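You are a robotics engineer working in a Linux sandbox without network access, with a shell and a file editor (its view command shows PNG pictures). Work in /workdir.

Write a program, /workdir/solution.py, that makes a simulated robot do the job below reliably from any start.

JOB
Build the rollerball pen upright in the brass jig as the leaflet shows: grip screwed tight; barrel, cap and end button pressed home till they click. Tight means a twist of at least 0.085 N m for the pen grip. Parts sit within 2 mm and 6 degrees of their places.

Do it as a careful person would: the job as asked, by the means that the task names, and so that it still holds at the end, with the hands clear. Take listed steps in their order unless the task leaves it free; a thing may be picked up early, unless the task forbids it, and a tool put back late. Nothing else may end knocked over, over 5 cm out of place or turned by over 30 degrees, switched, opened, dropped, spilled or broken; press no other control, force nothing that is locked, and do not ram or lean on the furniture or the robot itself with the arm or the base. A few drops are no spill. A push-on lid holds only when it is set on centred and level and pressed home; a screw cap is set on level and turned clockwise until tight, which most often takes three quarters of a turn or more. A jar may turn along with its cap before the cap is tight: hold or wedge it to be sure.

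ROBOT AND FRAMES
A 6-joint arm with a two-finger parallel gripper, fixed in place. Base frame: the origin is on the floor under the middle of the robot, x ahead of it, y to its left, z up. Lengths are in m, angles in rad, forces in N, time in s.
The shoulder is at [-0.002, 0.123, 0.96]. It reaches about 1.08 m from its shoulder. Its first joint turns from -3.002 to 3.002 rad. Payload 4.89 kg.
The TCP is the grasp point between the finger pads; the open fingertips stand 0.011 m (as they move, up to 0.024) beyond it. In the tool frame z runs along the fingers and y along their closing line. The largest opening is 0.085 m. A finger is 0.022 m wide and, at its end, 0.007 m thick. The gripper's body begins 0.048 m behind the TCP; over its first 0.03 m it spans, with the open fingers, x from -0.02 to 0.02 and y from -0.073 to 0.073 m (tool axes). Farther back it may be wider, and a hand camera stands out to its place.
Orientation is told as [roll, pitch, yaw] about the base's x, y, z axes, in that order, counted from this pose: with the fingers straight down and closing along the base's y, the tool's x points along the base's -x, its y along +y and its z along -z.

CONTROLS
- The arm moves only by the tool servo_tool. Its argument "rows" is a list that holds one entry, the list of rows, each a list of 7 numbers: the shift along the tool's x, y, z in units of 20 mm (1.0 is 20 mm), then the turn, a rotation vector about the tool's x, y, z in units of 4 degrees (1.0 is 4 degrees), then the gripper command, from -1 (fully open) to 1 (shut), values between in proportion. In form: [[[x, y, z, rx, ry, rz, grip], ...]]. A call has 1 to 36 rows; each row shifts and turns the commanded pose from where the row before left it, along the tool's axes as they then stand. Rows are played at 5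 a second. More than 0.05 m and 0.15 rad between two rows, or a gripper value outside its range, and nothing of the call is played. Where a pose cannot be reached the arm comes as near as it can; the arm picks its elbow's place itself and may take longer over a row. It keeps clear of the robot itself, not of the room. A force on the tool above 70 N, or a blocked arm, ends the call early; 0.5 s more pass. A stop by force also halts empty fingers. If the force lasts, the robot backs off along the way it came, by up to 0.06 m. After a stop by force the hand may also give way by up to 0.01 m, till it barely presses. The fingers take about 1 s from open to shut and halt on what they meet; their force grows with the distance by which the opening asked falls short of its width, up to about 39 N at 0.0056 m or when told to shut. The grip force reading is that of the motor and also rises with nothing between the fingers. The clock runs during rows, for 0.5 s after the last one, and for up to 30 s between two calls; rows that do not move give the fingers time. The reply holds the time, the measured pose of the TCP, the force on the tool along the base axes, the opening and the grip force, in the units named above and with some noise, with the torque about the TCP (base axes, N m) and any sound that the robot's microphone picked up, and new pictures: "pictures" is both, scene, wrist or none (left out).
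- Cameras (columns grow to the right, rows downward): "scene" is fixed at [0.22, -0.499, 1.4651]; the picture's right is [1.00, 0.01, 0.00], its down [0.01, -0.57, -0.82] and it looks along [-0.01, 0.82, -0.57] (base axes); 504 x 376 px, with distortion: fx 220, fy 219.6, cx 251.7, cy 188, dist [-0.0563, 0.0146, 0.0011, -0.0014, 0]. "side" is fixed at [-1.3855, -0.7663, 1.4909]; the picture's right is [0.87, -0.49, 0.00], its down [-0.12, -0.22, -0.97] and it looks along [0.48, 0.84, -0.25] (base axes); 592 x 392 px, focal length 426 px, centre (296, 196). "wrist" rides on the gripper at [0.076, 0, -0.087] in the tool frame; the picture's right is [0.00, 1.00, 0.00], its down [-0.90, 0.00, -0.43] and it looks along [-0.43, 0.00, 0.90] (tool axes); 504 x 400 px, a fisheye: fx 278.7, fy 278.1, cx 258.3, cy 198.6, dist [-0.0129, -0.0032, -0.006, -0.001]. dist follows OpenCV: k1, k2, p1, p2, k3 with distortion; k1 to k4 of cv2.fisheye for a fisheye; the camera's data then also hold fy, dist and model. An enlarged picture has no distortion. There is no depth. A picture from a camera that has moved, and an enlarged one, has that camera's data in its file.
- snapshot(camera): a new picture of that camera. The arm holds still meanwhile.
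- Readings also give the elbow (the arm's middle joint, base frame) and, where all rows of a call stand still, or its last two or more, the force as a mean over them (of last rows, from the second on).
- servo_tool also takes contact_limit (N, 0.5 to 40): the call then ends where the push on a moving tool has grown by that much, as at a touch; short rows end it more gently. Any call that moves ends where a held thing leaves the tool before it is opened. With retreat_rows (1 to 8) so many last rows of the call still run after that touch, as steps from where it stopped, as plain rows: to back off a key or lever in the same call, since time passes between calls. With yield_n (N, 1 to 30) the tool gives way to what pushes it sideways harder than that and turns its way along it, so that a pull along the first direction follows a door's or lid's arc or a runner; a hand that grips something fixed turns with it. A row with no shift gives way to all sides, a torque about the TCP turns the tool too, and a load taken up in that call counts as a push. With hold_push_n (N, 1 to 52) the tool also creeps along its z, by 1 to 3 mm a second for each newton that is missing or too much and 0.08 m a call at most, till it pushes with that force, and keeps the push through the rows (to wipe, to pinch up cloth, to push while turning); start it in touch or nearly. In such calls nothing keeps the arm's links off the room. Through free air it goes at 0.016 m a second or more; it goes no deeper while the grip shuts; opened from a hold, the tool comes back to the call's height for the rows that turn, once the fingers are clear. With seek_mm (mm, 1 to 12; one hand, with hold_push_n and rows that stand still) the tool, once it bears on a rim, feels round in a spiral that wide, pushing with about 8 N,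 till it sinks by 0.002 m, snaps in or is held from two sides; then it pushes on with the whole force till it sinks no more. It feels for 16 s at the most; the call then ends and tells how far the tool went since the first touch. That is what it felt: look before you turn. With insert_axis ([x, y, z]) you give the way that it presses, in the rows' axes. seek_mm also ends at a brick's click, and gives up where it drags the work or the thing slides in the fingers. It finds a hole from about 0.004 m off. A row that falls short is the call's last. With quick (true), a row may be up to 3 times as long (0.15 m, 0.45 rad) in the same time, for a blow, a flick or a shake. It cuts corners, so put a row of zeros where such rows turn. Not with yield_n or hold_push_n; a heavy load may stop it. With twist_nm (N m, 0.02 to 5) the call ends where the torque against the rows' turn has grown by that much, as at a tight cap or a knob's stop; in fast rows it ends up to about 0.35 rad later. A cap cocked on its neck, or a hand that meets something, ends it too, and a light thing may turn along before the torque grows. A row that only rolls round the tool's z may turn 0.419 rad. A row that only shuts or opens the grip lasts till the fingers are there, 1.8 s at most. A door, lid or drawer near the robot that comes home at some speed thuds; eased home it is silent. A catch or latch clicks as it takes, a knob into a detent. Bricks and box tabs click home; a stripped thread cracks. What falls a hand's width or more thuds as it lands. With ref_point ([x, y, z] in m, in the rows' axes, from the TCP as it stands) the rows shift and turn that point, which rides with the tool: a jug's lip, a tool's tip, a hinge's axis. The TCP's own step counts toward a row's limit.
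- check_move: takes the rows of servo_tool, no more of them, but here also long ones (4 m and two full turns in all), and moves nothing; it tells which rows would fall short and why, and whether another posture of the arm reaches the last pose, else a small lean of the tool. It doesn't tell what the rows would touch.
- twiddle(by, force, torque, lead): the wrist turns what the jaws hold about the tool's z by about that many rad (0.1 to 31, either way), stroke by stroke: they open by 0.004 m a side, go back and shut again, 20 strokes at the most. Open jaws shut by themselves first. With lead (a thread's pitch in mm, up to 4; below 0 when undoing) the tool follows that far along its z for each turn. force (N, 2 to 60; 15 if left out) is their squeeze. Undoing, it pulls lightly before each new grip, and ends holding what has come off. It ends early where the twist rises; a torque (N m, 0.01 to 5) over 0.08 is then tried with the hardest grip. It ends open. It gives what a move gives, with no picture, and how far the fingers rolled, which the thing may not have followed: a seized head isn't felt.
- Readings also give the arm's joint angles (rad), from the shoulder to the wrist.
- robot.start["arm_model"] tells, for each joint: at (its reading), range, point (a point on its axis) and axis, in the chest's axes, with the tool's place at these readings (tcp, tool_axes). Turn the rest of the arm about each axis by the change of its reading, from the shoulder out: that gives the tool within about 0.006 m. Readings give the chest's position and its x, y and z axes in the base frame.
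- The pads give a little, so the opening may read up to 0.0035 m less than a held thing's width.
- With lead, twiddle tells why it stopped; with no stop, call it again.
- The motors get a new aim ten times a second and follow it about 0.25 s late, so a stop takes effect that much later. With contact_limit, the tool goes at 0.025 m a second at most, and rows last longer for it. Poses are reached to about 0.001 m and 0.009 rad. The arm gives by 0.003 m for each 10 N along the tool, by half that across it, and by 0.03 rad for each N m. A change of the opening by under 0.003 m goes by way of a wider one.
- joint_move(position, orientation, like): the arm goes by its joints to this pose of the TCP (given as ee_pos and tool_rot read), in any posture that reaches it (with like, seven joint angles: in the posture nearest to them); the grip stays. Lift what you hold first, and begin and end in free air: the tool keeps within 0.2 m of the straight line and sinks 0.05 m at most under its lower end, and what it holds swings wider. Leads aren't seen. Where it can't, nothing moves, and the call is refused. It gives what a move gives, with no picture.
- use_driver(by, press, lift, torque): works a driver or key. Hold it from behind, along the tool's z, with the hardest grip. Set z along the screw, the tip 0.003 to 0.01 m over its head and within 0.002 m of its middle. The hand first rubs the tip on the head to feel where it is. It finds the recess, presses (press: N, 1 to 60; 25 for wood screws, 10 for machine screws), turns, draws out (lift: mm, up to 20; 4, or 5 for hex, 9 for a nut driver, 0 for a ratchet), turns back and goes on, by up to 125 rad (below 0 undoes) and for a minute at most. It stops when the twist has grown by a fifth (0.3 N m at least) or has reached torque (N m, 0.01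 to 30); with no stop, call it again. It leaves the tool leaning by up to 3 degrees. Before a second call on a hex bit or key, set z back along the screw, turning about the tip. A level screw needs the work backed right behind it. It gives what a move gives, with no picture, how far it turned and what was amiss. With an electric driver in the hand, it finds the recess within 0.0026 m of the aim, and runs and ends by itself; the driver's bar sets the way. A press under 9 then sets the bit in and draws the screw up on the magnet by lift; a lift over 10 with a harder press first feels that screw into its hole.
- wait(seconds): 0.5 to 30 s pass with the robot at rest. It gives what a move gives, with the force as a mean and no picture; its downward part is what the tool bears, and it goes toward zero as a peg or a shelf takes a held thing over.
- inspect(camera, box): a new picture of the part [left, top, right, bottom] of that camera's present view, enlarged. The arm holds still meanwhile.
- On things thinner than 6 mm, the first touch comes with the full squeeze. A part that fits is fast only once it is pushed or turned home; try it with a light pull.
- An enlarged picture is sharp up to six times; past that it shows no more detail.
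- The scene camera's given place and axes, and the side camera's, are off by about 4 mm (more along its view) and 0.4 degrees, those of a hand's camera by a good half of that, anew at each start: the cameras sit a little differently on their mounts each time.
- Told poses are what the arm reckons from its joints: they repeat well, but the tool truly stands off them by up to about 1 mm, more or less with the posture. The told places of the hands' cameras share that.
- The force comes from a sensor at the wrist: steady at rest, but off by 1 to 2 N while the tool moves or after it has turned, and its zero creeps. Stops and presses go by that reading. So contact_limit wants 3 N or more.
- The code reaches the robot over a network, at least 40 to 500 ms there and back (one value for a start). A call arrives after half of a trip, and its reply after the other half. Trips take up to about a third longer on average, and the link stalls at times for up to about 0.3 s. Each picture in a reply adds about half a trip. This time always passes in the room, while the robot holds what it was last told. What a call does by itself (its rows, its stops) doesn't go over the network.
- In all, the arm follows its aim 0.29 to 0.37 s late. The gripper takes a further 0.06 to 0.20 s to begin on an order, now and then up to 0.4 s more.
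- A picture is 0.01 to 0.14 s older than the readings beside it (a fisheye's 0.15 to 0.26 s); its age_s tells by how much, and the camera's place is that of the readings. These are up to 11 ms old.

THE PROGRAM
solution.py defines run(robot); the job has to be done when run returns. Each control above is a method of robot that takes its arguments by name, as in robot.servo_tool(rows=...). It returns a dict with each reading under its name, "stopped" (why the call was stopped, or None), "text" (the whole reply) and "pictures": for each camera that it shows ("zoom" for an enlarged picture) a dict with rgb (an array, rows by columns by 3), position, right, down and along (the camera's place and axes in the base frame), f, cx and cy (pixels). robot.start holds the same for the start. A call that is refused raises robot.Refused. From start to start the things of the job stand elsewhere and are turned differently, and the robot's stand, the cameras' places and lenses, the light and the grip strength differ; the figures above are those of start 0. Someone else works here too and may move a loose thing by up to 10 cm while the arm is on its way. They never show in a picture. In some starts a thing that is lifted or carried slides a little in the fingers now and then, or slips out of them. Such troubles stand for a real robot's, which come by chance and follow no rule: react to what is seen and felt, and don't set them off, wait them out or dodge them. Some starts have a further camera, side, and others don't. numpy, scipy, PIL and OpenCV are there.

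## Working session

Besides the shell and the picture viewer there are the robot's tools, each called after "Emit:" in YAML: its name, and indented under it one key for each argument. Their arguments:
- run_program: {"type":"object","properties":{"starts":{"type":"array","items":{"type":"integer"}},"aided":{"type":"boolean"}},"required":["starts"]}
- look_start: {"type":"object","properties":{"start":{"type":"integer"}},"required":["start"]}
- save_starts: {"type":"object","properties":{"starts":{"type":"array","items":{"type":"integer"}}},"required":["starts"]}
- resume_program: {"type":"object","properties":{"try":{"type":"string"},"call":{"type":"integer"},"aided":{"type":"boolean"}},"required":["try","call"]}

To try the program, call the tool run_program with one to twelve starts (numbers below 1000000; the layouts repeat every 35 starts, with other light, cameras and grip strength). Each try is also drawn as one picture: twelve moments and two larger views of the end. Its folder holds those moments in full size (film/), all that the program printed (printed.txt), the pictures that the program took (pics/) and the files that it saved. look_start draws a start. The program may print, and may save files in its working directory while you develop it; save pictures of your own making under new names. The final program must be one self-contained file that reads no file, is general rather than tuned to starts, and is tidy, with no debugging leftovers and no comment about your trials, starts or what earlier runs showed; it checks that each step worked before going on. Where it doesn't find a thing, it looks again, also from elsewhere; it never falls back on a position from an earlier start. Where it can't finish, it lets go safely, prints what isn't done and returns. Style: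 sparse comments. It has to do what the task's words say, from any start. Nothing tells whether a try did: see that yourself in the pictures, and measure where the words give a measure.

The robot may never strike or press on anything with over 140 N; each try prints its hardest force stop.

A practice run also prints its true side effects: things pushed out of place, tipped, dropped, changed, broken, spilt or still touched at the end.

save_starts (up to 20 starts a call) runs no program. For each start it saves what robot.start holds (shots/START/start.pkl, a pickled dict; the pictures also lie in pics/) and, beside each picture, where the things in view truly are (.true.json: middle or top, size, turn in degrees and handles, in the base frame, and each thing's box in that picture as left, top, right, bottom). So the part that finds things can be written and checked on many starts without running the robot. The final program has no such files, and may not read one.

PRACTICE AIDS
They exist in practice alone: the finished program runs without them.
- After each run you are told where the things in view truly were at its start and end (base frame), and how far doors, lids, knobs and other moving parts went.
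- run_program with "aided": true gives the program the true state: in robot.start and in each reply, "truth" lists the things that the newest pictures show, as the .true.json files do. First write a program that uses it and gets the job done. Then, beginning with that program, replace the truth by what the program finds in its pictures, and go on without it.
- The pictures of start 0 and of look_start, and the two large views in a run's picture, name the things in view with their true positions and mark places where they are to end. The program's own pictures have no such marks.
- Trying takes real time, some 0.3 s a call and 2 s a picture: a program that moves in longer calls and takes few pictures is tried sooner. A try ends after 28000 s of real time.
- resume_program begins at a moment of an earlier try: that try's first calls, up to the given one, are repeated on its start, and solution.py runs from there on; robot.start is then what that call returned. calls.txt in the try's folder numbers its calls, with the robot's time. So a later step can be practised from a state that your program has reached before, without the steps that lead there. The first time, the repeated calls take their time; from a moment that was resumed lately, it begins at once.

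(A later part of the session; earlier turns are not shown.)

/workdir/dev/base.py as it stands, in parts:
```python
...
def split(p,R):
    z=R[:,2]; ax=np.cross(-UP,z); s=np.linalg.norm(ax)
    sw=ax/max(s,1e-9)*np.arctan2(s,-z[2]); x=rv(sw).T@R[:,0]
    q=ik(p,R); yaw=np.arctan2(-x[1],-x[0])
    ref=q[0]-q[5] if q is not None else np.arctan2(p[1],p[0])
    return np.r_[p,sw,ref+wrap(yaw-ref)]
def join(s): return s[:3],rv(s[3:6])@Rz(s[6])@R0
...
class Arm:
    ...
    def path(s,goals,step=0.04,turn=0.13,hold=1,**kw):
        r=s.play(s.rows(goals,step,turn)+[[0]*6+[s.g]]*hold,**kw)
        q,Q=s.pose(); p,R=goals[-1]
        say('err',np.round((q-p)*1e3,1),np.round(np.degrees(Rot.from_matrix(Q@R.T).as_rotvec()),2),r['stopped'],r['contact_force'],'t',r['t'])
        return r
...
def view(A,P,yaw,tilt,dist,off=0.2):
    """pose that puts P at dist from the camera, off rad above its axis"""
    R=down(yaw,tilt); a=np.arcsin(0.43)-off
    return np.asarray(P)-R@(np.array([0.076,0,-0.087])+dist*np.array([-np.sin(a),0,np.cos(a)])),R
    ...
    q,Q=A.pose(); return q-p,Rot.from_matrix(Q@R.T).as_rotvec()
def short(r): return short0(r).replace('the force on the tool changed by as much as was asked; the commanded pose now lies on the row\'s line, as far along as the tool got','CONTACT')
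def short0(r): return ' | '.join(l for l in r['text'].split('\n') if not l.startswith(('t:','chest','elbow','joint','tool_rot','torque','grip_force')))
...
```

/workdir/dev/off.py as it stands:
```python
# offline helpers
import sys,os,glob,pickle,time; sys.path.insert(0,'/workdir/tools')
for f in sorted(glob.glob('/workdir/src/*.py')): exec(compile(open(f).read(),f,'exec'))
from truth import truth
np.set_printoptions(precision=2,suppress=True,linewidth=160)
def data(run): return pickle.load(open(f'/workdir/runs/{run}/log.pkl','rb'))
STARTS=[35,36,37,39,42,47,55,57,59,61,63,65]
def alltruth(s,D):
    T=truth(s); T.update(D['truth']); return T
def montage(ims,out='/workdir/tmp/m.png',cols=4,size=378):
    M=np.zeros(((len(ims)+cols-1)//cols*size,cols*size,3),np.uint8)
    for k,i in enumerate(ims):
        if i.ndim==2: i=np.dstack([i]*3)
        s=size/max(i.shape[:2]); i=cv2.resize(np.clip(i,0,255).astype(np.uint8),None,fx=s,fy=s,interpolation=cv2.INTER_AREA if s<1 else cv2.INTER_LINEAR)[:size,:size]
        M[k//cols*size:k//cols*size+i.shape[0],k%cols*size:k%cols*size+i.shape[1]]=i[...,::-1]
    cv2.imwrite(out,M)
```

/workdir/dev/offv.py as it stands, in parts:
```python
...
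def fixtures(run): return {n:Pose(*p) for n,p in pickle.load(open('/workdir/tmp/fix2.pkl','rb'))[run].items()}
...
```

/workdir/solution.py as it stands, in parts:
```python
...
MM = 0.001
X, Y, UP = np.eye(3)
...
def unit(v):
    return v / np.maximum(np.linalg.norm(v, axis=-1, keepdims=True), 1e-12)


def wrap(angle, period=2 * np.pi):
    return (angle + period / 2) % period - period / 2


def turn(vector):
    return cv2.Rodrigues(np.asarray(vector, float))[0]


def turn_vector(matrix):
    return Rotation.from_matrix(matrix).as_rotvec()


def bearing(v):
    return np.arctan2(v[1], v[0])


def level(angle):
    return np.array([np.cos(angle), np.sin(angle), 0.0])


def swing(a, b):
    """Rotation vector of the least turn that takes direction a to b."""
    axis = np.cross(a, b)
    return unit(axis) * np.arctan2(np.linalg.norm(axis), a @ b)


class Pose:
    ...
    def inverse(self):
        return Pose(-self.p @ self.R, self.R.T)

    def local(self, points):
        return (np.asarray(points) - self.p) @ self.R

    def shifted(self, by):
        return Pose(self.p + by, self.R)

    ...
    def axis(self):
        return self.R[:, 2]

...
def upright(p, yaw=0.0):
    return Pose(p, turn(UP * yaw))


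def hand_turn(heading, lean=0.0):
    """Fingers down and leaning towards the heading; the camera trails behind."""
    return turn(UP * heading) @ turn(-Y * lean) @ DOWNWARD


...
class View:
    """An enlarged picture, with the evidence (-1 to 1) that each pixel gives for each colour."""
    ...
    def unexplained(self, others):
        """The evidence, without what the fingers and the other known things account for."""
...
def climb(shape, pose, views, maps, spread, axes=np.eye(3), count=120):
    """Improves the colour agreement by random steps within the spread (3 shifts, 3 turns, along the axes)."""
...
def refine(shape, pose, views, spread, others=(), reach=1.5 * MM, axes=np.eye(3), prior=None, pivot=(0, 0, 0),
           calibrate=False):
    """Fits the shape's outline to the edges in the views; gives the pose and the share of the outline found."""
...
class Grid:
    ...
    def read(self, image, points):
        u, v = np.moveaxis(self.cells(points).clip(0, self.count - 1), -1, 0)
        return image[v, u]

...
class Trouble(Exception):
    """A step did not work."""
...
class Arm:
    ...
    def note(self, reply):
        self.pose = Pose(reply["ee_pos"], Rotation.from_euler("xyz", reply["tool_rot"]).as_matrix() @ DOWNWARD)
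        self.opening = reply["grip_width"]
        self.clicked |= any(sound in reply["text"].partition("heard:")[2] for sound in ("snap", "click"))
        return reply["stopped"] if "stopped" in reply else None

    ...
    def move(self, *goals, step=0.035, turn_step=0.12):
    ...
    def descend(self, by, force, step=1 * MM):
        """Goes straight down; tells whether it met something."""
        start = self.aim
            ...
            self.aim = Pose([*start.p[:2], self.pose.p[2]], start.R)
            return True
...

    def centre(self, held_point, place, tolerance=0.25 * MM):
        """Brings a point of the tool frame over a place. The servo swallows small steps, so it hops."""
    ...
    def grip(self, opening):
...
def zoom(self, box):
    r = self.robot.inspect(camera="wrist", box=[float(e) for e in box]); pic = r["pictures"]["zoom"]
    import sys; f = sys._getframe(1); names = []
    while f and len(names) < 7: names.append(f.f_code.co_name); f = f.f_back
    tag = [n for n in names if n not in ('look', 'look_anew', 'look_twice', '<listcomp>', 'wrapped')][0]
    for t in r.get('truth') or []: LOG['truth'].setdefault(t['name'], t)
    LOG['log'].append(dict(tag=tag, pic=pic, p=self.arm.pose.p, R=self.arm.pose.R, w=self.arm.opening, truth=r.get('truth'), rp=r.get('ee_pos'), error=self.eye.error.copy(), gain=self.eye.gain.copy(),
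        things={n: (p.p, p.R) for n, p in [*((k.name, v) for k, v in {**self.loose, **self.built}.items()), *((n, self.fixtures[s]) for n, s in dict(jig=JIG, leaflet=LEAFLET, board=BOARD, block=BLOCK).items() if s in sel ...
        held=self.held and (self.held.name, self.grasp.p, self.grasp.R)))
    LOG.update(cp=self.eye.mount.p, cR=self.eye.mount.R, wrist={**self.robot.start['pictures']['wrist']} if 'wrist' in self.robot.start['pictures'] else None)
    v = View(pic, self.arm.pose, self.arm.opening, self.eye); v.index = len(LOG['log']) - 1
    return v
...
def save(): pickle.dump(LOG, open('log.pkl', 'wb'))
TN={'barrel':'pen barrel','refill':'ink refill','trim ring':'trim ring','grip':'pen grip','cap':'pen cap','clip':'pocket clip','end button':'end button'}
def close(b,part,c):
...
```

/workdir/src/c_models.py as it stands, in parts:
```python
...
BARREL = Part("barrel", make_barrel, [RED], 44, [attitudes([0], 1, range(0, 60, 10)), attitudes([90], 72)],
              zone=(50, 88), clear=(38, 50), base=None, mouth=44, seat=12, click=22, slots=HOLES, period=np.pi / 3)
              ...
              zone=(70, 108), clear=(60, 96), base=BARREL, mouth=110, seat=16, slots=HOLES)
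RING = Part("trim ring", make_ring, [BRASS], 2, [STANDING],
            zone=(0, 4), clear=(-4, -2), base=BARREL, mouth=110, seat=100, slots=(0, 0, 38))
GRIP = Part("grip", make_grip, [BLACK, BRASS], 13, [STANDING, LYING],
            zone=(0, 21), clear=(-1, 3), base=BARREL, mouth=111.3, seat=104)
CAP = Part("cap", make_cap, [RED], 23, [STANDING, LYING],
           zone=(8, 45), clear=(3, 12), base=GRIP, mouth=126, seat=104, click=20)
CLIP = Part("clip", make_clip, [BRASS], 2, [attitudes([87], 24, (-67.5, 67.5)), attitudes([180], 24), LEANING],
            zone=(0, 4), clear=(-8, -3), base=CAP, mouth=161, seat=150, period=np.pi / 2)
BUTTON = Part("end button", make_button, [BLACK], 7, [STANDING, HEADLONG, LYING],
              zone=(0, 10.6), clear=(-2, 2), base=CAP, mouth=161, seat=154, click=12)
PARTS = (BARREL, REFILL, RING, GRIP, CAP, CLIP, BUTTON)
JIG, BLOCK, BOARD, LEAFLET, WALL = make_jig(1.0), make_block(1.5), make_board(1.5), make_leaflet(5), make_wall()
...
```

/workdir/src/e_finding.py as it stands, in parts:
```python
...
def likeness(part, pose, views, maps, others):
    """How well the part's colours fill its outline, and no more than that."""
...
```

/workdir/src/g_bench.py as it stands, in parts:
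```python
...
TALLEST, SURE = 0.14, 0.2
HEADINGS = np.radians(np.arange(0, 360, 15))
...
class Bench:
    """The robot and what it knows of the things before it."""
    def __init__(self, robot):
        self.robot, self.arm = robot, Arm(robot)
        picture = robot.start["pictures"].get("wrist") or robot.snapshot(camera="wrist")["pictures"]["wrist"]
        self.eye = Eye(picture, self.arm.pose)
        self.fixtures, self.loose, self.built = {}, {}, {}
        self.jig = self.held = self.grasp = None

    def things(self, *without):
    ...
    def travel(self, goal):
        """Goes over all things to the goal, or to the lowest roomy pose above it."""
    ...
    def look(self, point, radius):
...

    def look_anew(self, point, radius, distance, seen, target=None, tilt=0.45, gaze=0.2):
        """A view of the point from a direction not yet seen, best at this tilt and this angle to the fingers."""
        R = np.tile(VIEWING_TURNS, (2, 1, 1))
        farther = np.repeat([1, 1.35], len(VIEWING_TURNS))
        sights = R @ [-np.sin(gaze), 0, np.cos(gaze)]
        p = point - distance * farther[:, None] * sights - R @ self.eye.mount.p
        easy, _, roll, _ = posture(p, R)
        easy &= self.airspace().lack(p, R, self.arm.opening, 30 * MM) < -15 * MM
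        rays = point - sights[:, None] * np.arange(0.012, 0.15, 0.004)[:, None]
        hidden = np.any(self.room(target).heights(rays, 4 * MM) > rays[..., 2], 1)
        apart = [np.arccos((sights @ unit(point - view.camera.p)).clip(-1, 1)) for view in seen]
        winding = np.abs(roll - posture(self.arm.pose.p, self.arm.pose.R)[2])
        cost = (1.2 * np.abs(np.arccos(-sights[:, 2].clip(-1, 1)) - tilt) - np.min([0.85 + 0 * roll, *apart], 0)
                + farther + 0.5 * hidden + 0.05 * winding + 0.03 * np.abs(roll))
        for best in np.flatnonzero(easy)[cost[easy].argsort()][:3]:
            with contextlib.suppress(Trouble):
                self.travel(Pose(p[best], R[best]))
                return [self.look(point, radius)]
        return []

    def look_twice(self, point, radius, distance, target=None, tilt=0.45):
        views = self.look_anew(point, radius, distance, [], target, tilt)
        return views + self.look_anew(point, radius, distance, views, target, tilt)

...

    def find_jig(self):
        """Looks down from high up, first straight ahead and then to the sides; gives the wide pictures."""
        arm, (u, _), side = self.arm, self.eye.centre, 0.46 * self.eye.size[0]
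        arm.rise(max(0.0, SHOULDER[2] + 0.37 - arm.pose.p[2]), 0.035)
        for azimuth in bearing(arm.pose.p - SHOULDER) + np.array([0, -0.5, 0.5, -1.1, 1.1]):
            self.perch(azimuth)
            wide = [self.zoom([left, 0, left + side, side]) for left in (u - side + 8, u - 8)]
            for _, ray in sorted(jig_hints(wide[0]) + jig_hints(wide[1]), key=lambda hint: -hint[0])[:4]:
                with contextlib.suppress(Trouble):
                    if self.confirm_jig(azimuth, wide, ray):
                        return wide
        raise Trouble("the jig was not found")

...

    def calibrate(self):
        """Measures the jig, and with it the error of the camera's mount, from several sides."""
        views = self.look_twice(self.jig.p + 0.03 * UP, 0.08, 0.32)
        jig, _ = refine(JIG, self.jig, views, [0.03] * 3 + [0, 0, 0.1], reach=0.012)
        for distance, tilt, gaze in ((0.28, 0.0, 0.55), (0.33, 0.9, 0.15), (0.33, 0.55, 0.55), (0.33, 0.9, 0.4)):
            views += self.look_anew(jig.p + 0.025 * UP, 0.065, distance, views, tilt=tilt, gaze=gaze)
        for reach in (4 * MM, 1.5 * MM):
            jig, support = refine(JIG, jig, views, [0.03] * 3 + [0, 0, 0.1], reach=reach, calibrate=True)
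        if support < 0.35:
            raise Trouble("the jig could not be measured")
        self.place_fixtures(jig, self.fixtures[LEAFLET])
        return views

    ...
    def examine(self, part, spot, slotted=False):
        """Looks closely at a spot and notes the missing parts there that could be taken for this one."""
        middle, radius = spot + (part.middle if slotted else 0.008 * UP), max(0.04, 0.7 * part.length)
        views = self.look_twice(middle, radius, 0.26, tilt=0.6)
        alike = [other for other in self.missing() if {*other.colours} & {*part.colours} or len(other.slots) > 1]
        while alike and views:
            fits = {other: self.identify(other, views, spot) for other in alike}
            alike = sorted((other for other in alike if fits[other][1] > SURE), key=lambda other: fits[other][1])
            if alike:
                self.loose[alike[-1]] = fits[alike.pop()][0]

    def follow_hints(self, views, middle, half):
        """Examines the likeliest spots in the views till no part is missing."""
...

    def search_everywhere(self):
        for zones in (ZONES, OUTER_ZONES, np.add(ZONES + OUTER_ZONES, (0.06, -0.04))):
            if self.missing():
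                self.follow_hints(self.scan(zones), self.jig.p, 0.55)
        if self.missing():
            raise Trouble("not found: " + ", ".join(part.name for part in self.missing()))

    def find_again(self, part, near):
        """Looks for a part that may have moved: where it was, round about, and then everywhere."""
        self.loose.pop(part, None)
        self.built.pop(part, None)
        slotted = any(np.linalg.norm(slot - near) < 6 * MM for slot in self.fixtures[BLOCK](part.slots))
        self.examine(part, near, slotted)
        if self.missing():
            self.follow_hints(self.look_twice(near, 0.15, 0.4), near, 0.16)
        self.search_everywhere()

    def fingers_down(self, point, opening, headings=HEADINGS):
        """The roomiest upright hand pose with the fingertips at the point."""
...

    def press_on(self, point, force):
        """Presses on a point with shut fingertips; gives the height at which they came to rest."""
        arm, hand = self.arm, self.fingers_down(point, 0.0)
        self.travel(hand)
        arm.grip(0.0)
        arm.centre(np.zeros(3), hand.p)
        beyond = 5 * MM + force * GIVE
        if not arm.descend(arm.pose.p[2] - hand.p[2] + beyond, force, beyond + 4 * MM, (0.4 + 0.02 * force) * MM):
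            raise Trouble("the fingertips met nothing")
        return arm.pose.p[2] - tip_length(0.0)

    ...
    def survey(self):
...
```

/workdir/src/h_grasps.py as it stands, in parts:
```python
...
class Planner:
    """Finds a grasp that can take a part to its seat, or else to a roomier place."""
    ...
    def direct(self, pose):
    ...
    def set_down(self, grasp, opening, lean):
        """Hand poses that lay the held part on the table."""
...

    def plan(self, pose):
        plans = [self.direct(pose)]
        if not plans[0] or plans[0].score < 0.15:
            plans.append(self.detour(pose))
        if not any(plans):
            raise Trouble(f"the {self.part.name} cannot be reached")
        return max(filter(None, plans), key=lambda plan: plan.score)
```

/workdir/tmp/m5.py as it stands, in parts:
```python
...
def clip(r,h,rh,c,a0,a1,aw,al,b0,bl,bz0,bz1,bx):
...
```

```bash
cd /workdir; python3 - <<'E'
import re
p='src/g_bench.py'; s=open(p).read()
s=s.replace("""            if alike:
                self.loose[alike[-1]] = fits[alike.pop()][0]
""","""            if alike:
                best = alike.pop()
                self.loose[best] = fits[best][0]
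""")
open(p,'w').write(s)
p='src/h_grasps.py'; s=open(p).read()
s=s.replace("""    def plan(self, pose):
        plans = [self.direct(pose)]
        if not plans[0] or plans[0].score < 0.15:
""","""    def plan(self, pose, choosy):
        plans = [self.direct(pose)]
        if not plans[0] or (choosy and plans[0].score < 0.15):
""")
open(p,'w').write(s)
p='src/c_models.py'; s=open(p).read()
s=s.replace("clear=(-2, 2), base=CAP","clear=(-3.5, 2), base=CAP")
open(p,'w').write(s)
E
cat > src/i_job.py <<'E'


# ---------------------------------------------------------------- building the pen

TOUCH, HARD_PUSH = 3.5, 35
TIGHT, THREAD_PITCH = 0.12, 1.0
ENTERED = 2.8 * MM
HOPS = 0.9 * MM * np.array([(0, 0), (1, 0), (-1, 0), (0, 1), (0, -1), (2, 0), (-2, 0), (1, 1), (-1, -1), (1, -1), (-1, 1)])


def pad_axes(hand):
    """Level along the pads towards the camera's side, across the pads, and up."""
    across = unit(hand.R[:, 1] * [1, 1, 0])
    return np.c_[np.cross(UP, across), across, UP] * [1, -1, 1]


def squeezed(grasp, solid):
    """The grasp once the pads have laid the part's axis between them."""
    flat = abs(grasp.axis[1]) > 0.7
    R = turn(swing(grasp.axis, unit(grasp.axis * ([0, 1, 0] if flat else [1, 0, 1])))) @ grasp.R
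    middle = (solid.min(0) + solid.max(0)) / 2
    grasp = Pose(grasp(middle) - R @ middle, R)
    across = grasp(solid)[:, 1]
    return grasp.shifted(-(across.min() + across.max()) / 2 * Y)


def rolled(pose, angle):
    return pose @ upright((0, 0, 0), angle)


class Job(Bench):
    """Takes the parts one by one to the pen."""

    def __init__(self, robot):
        super().__init__(robot)
        self.detours, self.done, self.screwed = collections.Counter(), [], False

    def best_fit(self, part, starts, views, spread, **options):
        """Fits the part from each start; a later start has to be clearly better to win."""
        others = self.things(part)
        maps = [view.unexplained(others) for view in views]
        fits = [refine(part.shape, start, views, spread, others, **options) for start in starts]
        fits = [(pose, support * likeness(part, pose, views, maps, others)) for pose, support in fits]
        return max([(fits[0][0], 1.15 * fits[0][1]), *fits[1:]], key=lambda fit: fit[1])

    def approach(self, part):
        """Brings the open hand over the part and makes sure that it is still there."""
        doubted = None
        for _ in range(5):
            seen = self.loose[part]
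            plan = Planner(self, part).plan(seen, choosy=not self.detours[part])
            self.arm.grip(plan.opening)
            self.travel(plan.hand)
            held_at = part.zone.mean() * UP
            views = [self.look(seen(held_at), max(0.025, 0.4 * part.length))]
            pose, quality = self.best_fit(part, [seen], views, [1.5 * MM, 1.5 * MM, 0, 0.01, 0.01, 0.04], pivot=held_at)
            if quality > 0.6 * SURE:
                self.loose[part] = pose
                if np.linalg.norm(pose(held_at) - seen(held_at)) < 2.5 * MM:
                    return plan._replace(hand=plan.hand.shifted(pose(held_at) - seen(held_at)))
            elif doubted and np.linalg.norm(doubted.p - seen.p) < 2 * MM:
                return plan
            else:
                doubted = seen
                self.find_again(part, seen.p)
        raise Trouble(f"the {part.name} is not where it was seen")

    def pick(self, part, plan):
        arm = self.arm
        arm.centre(np.zeros(3), plan.hand.p)
        arm.descend(arm.pose.p[2] - plan.hand.p[2], 5, 5 * MM, 1.2 * MM)
        if arm.pose.p[2] > plan.hand.p[2] + 2 * MM:
            raise Trouble("the fingers met something")
        grasp = squeezed(arm.pose.inverse() @ self.loose[part], plan.solid)
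        arm.grip(0.0)
        if part.period and abs(grasp.axis[1]) < 0.7:
            on_flats = squeezed(rolled(grasp, wrap(bearing(grasp.R[1]) - np.pi / 2, part.period)), plan.solid)
            if abs(np.ptp(on_flats(plan.solid)[:, 1]) - arm.opening) < 1.4 * MM:
                grasp = on_flats
        width = np.ptp(grasp(plan.solid)[:, 1])
        if abs(arm.opening - width) > min(3.5 * MM, width / 2):
            raise Trouble(f"the fingers missed the {part.name}")
        self.held, self.grasp = part, grasp
        del self.loose[part]

    def holding(self):
        return self.held and self.arm.asked == 0 and self.arm.opening > 2 * MM

    def carried(self):
        return self.arm.pose @ self.grasp

    def let_go(self, opening, places):
        """Eases off, opens, and notes where the part was left."""
        arm = self.arm
        if arm.pose.p[2] > arm.aim.p[2] + 1.2 * MM:
            arm.rise(arm.pose.p[2] - arm.aim.p[2])
        places[self.held], self.held = self.carried(), None
        arm.grip(opening)
        self.travel(arm.aim)

    def put_down(self, goal, opening):
        part, arm = self.held, self.arm
        self.travel(goal)
        arm.descend(arm.pose.p[2] - goal.p[2] + 1.5 * MM, TOUCH)
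        self.let_go(opening, self.loose)
        self.detours[part] += 1

    def pen_top(self):
        tops = [pose.p[2] + part.length for part, pose in self.built.items()]
        return max(tops, default=self.jig.p[2] + BARREL.mouth)

    def measure_grasp(self):
        """Sees how the part sits between the fingers, where it may have slid or turned."""
        part, guess, axes = self.held, self.carried(), pad_axes(self.arm.pose)
        corners = part.shape.corners
        views = [self.look(guess((corners.min(0) + corners.max(0)) / 2), 0.012 + 0.5 * np.ptp(corners[:, 2]))]
        if part.length > 0.06:
            views.append(self.look(guess.p, 0.025))
        starts = [guess]
        if part is CLIP:
            starts += [self.arm.pose @ squeezed(rolled(self.grasp, angle), corners) for angle in (-0.8, -0.4, 0.4, 0.8)]
        others = self.things()
        maps = [view.unexplained(others) for view in views]
        starts.append(climb(part.rough, guess, views, maps, np.array([1 * MM, 0, 5 * MM, 0, 0.08, 0]), others, axes)[0])
        spread = [0.8 * MM, 0.6 * MM, 0.8 * MM, 0.006, 0.015, 0.08 if part is CLIP else 0.005]
        pose, quality = self.best_fit(part, starts, views, spread, axes=axes, pivot=part.zone.mean() * UP)
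        if quality > 0.5 * SURE:
            self.grasp = self.arm.pose.inverse() @ pose
        return quality

    def measure_pen(self, part):
        """The pen has play in the jig: sees where its axis is at the part's mouth."""
        base, mouth = part.base, self.jig.p + part.mouth * UP
        shape, pose = (base.shape, self.built[base]) if base else (JIG, self.jig)
        others = [thing for thing in self.things() if thing[0] is not shape]
        if self.held:
            others.append((self.held.shape, self.carried()))
        play = 0.012 if base else 0
        fit, support = refine(shape, pose, [self.look(mouth - 4 * MM * UP, 0.025)], [0.6 * MM, 0.6 * MM, 0, play, play, 0.03],
                              others, pivot=pose.local(self.jig.p + 0.03 * UP))
        return fit(pose.local(mouth)) if support > 0.25 else mouth

    def line_up(self, opening):
        """Measures part and pen in one look, then holds the part just over its mouth; gives the mouth."""
        part, arm = self.held, self.arm
        for _ in range(3):
            cost, hand = Planner(self, part).seat(self.grasp, opening)
            if not np.isfinite(cost):
                raise Trouble(f"the {part.name} is held badly")
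            rise = self.pen_top() + 10 * MM - self.jig.p[2] - part.seat
            self.travel(hand.shifted(rise * UP - 36 * MM * pad_axes(hand)[:, 0]))
            self.measure_grasp()
            if self.carried().axis[2] > np.cos(0.06):
                break
        mouth, now = self.measure_pen(part), self.carried()
        yaw = now.yaw - wrap(now.yaw - self.jig.yaw, part.period) * (part is BARREL or abs(wrap(now.yaw - self.jig.yaw)) < 0.3) if part.period else now.yaw
        aside = 2.5 * MM * level(yaw) * (part is CLIP)
        height = max(now.p[2], self.pen_top() + 5 * MM - part.shape.corners[:, 2].min())
        over = upright([*(mouth + aside)[:2], height], yaw) @ self.grasp.inverse()
        arm.move(arm.aim.shifted((height - now.p[2]) * UP), over, step=0.012)
        arm.centre(self.grasp.p, mouth + aside)
        arm.descend(self.carried().p[2] - mouth[2] - 4 * MM, TOUCH, 3 * MM, 1.5 * MM)
        return mouth

    def feel_in(self, mouth):
        """Lowers the held part onto its mouth, and hops about till it goes in."""
        arm, axes, blocked = self.arm, pad_axes(self.arm.pose), []
        for hop in HOPS:
            arm.centre(self.grasp.p, mouth + axes[:, :2] @ hop)
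            met = arm.descend(self.carried().p[2] - mouth[2] + 5 * MM, TOUCH, 12 * MM)
            if not self.holding():
                raise Trouble(f"the {self.held.name} slipped out")
            depth = mouth[2] - self.carried().p[2]
            if not met or depth > ENTERED or (blocked and depth > max(0.0, max(blocked) + 2 * MM)):
                return True
            blocked.append(depth)
            arm.rise(2.5 * MM)
        return False

    def insert(self, opening):
        part, arm = self.held, self.arm
        arm.clicked = False
        if not any(self.feel_in(self.line_up(opening)) for _ in range(3)):
            raise Trouble(f"the {part.name} does not go in")
        force = part.click or TOUCH + 1
        beyond = force * GIVE + 1.5 * MM
        arm.descend(self.carried().p[2] - self.jig.p[2] - part.seat + beyond, force, beyond + 5 * MM, (0.6 + 0.02 * force) * MM)
        self.let_go(opening, self.built)

    def see_on_pen(self, part):
        """Looks at the part from the side; gives its height over its seat, or None if it is not on the pen."""
        left = self.built[part]
        yaw = left.yaw if part is CLIP else self.jig.yaw
        seat = upright(self.jig.p + part.seat * UP, yaw)
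        top = seat((part.length - min(part.length / 2, 12 * MM)) * UP)
        views = []
        for _ in range(2):
            for _ in range(2):
                views += self.look_anew(top - 8 * MM * UP * (part is CLIP), 0.03, 0.2, views, part, tilt=0.95, gaze=0.35)
            starts = [seat.shifted(rise * UP) for rise in np.arange(0, min(part.mouth - part.seat + 3 * MM, 0.016), 3 * MM)]
            if part is CLIP:
                starts += [rolled(seat, angle) for angle in np.arange(1, 21) * 0.3]
            spread = [1.5 * MM, 1.5 * MM, 2 * MM, 0.01, 0.01, 0.15 if part is CLIP else 0.03]
            pose, quality = self.best_fit(part, starts, views, spread, pivot=seat.local(top))
            if quality > 0.7 * SURE:
                self.built[part] = upright([*self.jig.p[:2], pose.p[2]], pose.yaw)
                return pose.p[2] - seat.p[2]
        return None

    def straddle(self, part, height, headings=HEADINGS):
        """Lowers the open upright hand round the pen till the fingertips are at this height."""
        arm = self.arm
        hand = self.fingers_down(self.jig.p + height * UP, part.girth, headings)
        arm.grip(part.girth + 10 * MM)
        self.travel(hand)
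        arm.centre(np.zeros(3), self.measure_pen(part))
        if arm.descend(arm.pose.p[2] - hand.p[2], 5, 4 * MM, 1 * MM):
            raise Trouble("the fingers met the pen")

    def screw(self):
        arm = self.arm
        self.straddle(GRIP, GRIP.seat + 5.5 * MM)
        for _ in range(5):
            stopped = arm.note(self.robot.twiddle(by=12.0, lead=THREAD_PITCH, torque=TIGHT))
            arm.aim, arm.asked = arm.pose, arm.opening
            if stopped:
                break
        self.screwed = "torque asked" in (stopped or "")
        self.travel(arm.aim)

    def turn_clip(self):
        arm, yaw = self.arm, self.built[CLIP].yaw
        self.straddle(CLIP, self.built[CLIP].p[2] - self.jig.p[2] + 1.2 * MM, yaw + np.array([0, np.pi]))
        arm.grip(0.0)
        by = wrap(self.jig.yaw - yaw)
        arm.move(*(Pose(arm.aim.p, turn(UP * by * share) @ arm.aim.R) for share in (0.5, 1)))
        self.built[CLIP] = rolled(self.built[CLIP], by)
        arm.grip(CLIP.girth + 10 * MM)
        self.travel(arm.aim)

    def secure(self, part):
        """Checks the part on the pen, and does the next thing that it lacks; tells whether it lacked nothing."""
        high = self.see_on_pen(part)
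        if high is None:
            self.find_again(part, self.jig.p)
        elif part is GRIP and not self.screwed:
            self.screw()
        elif part.click and (high > 1.5 * MM or not self.arm.clicked):
            self.press_on(self.built[part](part.length * UP), HARD_PUSH)
            self.arm.clicked = True
            self.travel(self.arm.aim)
        elif high > 1.5 * MM:
            self.loose[part] = self.built.pop(part)
        elif part is CLIP and abs(wrap(self.built[part].yaw - self.jig.yaw)) > 0.06:
            self.turn_clip()
        else:
            self.built[part] = upright(self.jig.p + part.seat * UP, self.built[part].yaw)
            return True
        return False

    def empty_hand(self):
        """Lays down what is still held, opens and withdraws."""
        arm = self.arm
        if self.holding():
            opening = arm.opening + 7 * MM
            lean = np.arccos(-arm.pose.axis[2].clip(-1, 1)) * np.sign(-arm.pose.R[2, 0])
            for goal in itertools.islice(Planner(self, self.held).set_down(self.grasp, opening, lean), 1):
                self.put_down(goal, opening)
        elif self.held:
            self.loose[self.held], self.held = upright([*self.carried().p[:2], self.jig.p[2]]), None
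        if not self.held:
            arm.grip(max(arm.opening + 6 * MM, 0.02))
        self.travel(arm.aim)

    def mount(self, part):
        lost = False
        for _ in range(12):
            try:
                if lost:
                    self.empty_hand()
                    if part not in self.built:
                        self.find_again(part, self.loose.get(part, self.jig).p)
                    lost = False
                if part not in self.built:
                    plan = self.approach(part)
                    self.pick(part, plan)
                    if plan.direct:
                        self.insert(plan.opening)
                    else:
                        self.put_down(plan.goal, plan.opening)
                        lost = True
                elif self.secure(part):
                    return
            except (Trouble, self.robot.Refused) as trouble:
                print(f"{part.name}: {trouble}")
                lost = True
        raise Trouble(f"the {part.name} could not be mounted")

    def build(self):
        self.survey()
        for part in PARTS:
            self.mount(part)
            self.done.append(part)

    def withdraw(self):
        if self.jig:
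            self.empty_hand()
            self.arm.rise(0.05, 0.025)


def run(robot):
    job = Job(robot)
    try:
        job.build()
    except (Trouble, robot.Refused) as trouble:
        print(f"Stopped: {trouble}. Not done:", ", ".join(part.name for part in PARTS if part not in job.done))
    with contextlib.suppress(Trouble, robot.Refused):
        job.withdraw()
E
cat > dev/log.py <<'E'


# ---- development logging
import pickle, time, sys, traceback
LOG = dict(log=[], truth={}, events=[])
NOW = dict(t=0.0, truth={}, calls=0, depth=0)
TN={'barrel':'pen barrel','refill':'ink refill','trim ring':'trim ring','grip':'pen grip','cap':'pen cap','clip':'pocket clip','end button':'end button'}
def say(*a):
    with np.printoptions(precision=1, suppress=True, linewidth=200): print(f"[{NOW['calls']} {NOW['t']:.0f}s v{len(LOG['log'])}]" + ' ' * NOW['depth'], *a, file=open('say.txt', 'a'))
def note_truth(r):
    for t in r.get('truth') or []:
        LOG['truth'].setdefault(t['name'], t); old = NOW['truth'].get(t['name']); NOW['truth'][t['name']] = t; t['call'] = NOW['calls']
        h = NOW['job'].held
        if old and np.linalg.norm(np.subtract(old['centre'], t['centre'])) > 0.004 and TN.get(NOW.get('part')) != t['name']:
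            say('!! MOVED', t['name'], old['centre'], t['centre'], old.get('tilt'), t.get('tilt'), 'last seen', old['call'])
class Spy:
    def __init__(s, r): s.r = r; s.start = r.start; s.Refused = r.Refused
    def __getattr__(s, n):
        f = getattr(s.r, n)
        def call(**k):
            r = f(**k); NOW['calls'] += 1; NOW['t'] = r.get('t', NOW['t']); note_truth(r)
            heard = r['text'].partition('heard:')[2].split('\n')[0]
            st = r.get('stopped')
            if heard or (st and not st.startswith('the force on the tool changed')): say('   *', n, 'heard:' + heard if heard else '', st, r.get('contact_force'))
            if n == 'twiddle': say('   twiddle', r.get('fingers rolled'), r['ee_pos'], r.get('torque'))
            NOW['last'] = r
            return r
        return call
def state(self):
    return dict(things={n: (p.p, p.R) for n, p in [*((k.name, v) for k, v in {**self.loose, **self.built}.items()), *((n, self.fixtures[s]) for n, s in dict(jig=JIG, leaflet=LEAFLET, board=BOARD, block=BLOCK).items() if s in self.fixtures)]},
        built=[p.name for p in self.built], held=self.held and (self.held.name, self.grasp.p, self.grasp.R), error=self.eye.error.copy(), gain=self.eye.gain.copy())
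def zoom(self, box):
    r = self.robot.inspect(camera="wrist", box=[float(e) for e in box]); pic = r["pictures"]["zoom"]
    f = sys._getframe(1); names = []
    while f and len(names) < 9: names.append(f.f_code.co_name); f = f.f_back
    tag = [n for n in names if n not in ('look', 'look_anew', 'look_twice', '<listcomp>', 'wrapped')][0]
    LOG['log'].append(dict(tag=tag, part=NOW.get('part'), call=NOW['calls'], pic=pic, p=self.arm.pose.p, R=self.arm.pose.R, w=self.arm.opening, truth=r.get('truth'), **state(self)))
    LOG.update(cp=self.eye.mount.p, cR=self.eye.mount.R)
    v = View(pic, self.arm.pose, self.arm.opening, self.eye); v.index = len(LOG['log']) - 1
    return v
Bench.zoom = zoom
def terr(part, pose):
    t = NOW['truth'].get(TN[part.name])
    if t is None or pose is None: return ''
    c = pose((part.shape.corners.min(0) + part.shape.corners.max(0)) / 2)
    return f"err {((c - t['centre']) * 1e3).round(1)} tilt {np.degrees(np.arccos(pose.axis[2].clip(-1, 1))):.0f}/{t['tilt']}" + (' stale' if t['call'] < NOW['calls'] - 1 else '')
def spy(cls, name, after=None, before=None):
    f = getattr(cls, name)
    def wrapped(self, *a, **k):
        ctx = before(self, *a) if before else None
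        NOW['depth'] += 1
        try: r = f(self, *a, **k)
        except Exception as e:
            NOW['depth'] -= 1; say(name, 'RAISED', repr(e)); raise
        NOW['depth'] -= 1
        if after: after(self, r, ctx, *a)
        return r
    setattr(cls, name, wrapped)
def lean_of(h): return round(float(np.degrees(np.arccos(-h.axis[2].clip(-1, 1)) * np.sign(h.R[2, 0] * -1))))
def b_mount(s, part): NOW['part'] = part.name; say('==', part.name); LOG['events'].append((part.name, NOW['calls'], state(s)))
spy(Job, 'mount', before=b_mount)
spy(Bench, 'survey', lambda s, r, c: say('survey jig', s.jig.p * 1e3, round(np.degrees(s.jig.yaw), 1), 'cal', s.eye.error * 1e3, *[f"\n      {p.name} {terr(p, q)}" for p, q in s.loose.items()]))
spy(Bench, 'examine', lambda s, r, c, part, spot, *a: say('examine', part.name, spot * 1e3, '->', [p.name for p in s.loose if p not in c]), lambda s, *a: set(s.loose))
spy(Bench, 'find_again', lambda s, r, c, part, near: say('find_again', part.name, terr(part, s.loose.get(part))))
spy(Planner, 'plan', lambda s, r, c, *a: say('plan', 'direct' if r.direct else 'DETOUR', round(r.score, 2), 'lean', lean_of(r.hand), '->', lean_of(r.goal), 'open', round(r.opening * 1e3, 1)))
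spy(Job, 'best_fit', lambda s, r, c, part, starts, *a: say(' fit', sys._getframe(2).f_code.co_name, 'q', round(r[1], 2), 'moved', (r[0](part.middle) - starts[0](part.middle)) * 1e3, 'turn', np.degrees(turn_vector(r[0].R @ starts[0].R.T)), terr(part, r[0])))
spy(Job, 'pick', lambda s, r, c, part, plan: say('picked w', round(s.arm.opening * 1e3, 1), 'miss', (s.arm.pose.p - plan.hand.p) * 1e3))
spy(Job, 'measure_pen', lambda s, r, c, part: say(' pen off', (r - s.jig.p)[:2] * 1e3))
def a_descend(s, r, c, by, force, *a):
    j = NOW['job']
    if j.held: say('  descend', round(by * 1e3, 1), force, 'met' if r else 'free', 'foot', (j.carried().p - j.jig.p) * 1e3, 'F', NOW['last'].get('contact_force'))
    elif r: say('  descend met', force, NOW['last'].get('contact_force'))
spy(Arm, 'descend', a_descend)
spy(Job, 'feel_in', lambda s, r, c, *a: say('feel_in', r))
spy(Job, 'see_on_pen', lambda s, r, c, part: say('on pen', r and round(r * 1e3, 1), 'yaw', part in s.built and round(np.degrees(wrap(s.built[part].yaw - s.jig.yaw)), 1)))
spy(Bench, 'press_on', lambda s, r, c, point, force: say('press_on', force, round((r - point[2]) * 1e3, 1)))
for _n in ('put_down', 'screw', 'turn_clip', 'empty_hand', 'find_jig', 'calibrate', 'search_everywhere'): spy(Job if hasattr(Job, _n) and not hasattr(Bench, _n) else Bench, _n, lambda s, r, c, *a, _n=_n: say(_n))
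def save(): pickle.dump(LOG, open('log.pkl', 'wb'))
_init = Job.__init__
def __init__(self, robot): NOW['job'] = self; _init(self, robot)
Job.__init__ = __init__
_run = run
def run(robot):
    t = time.process_time()
    try: _run(Spy(robot))
    except Exception: say(traceback.format_exc()); print(traceback.format_exc()[-300:])
    finally: say('end cpu', round(time.process_time() - t)); save()
E
cat > tools/build.sh <<'E'
cd /workdir; cat src/*.py dev/log.py "$@" > solution.py; python3 -m py_compile solution.py && echo built
E
chmod +x tools/build.sh; tools/build.sh
python3 - <<'E'
exec(open('/workdir/dev/off.py').read())
h=Pose((0,0,0),hand_turn(0.3,0.4)); A=pad_axes(h); print(A, np.linalg.det(A), h.R[:,0], h.R[:,1])
print(np.arccos(-h.axis[2])*np.sign(-h.R[2,0]))
g=Pose((0,0,0),hand_turn(0.0).T@turn(UP*0.2)); r=rolled(g,wrap(bearing(g.R[1])-np.pi/2,np.pi/3)); print(g.R[1], r.R[1])
print(BARREL.shape.corners[:6]*1e3)
E
```

```text
built
[[-0.96  0.3   0.  ]
 [-0.3  -0.96  0.  ]
 [ 0.   -0.    1.  ]] 0.9999999999999999 [-0.88 -0.27 -0.39] [-0.3   0.96  0.  ]
0.39999999999999997
[0.2  0.98 0.  ] [0. 1. 0.]
[[ 7.    4.04  0.  ]
 [ 0.    8.08  0.  ]
 [-7.    4.04  0.  ]
 [-7.   -4.04  0.  ]
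 [-0.   -8.08  0.  ]
 [ 7.   -4.04  0.  ]]
```

```bash
cd /workdir; sed -i 's/wrap(bearing(grasp.R\[1\]) - np.pi \/ 2, part.period)/wrap(bearing(grasp.R[1]), part.period)/' src/i_job.py; tools/build.sh
```

```text
built
```

Emit:
run_program:
  starts: [3]
  aided: true

```text
start 3: the program ran to its end; ended at 970 s after 385 calls; force stops 0; side effects: none; picture: runs/026_start3/film.png
truly, at the start (base frame, m): ink refill middle [0.671, 0.425, 0.967], turned -160.0 degrees; trim ring middle [0.728, 0.445, 0.94], turned -160.0 degrees; pocket clip middle [0.456, 0.271, 0.925], turned 64.0 degrees; pen barrel middle [0.784, 0.466, 0.955], turned -160.0 degrees; pen grip middle [0.38, 0.201, 0.933], turned 109.0 degrees; pen cap middle [0.618, 0.255, 0.94], turned -39.0 degrees; end button middle [0.486, 0.046, 0.907], turned 137.0 degrees; leaflet middle [0.8, 0.196, 1.033], turned -143.0 degrees
truly, at the end (base frame, m): ink refill middle [0.626, 0.287, 0.977], turned -176.0 degrees; pocket clip middle [0.624, 0.286, 1.035], turned -134.0 degrees; pen barrel middle [0.626, 0.287, 0.961], turned 160.0 degrees; pen cap middle [0.626, 0.287, 1.033], turned 20.0 degrees; end button middle [0.626, 0.287, 1.061], turned 149.0 degrees; leaflet middle [0.8, 0.196, 1.033], turned -143.0 degrees; pen parts block middle [0.727, 0.446, 0.922], turned -160.0 degrees; peg board middle [0.425, 0.275, 0.934], turned -138.0 degrees; top drawer middle [0.619, 0.301, 0.779], slid to 0.0 (shut 0.0, open 0.475)
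truly, parts that move: top drawer slides from 0 (shut) to 475 (open) mm: 0 at the start, 0 to 0 on the way, 0 at the end; second drawer slides from 0 (shut) to 475 (open) mm: 0 at the start, 0 to 0 on the way, 0 at the end; third drawer slides from 0 (shut) to 475 (open) mm: 0 at the start, 0 to 0 on the way, 0 at the end
```

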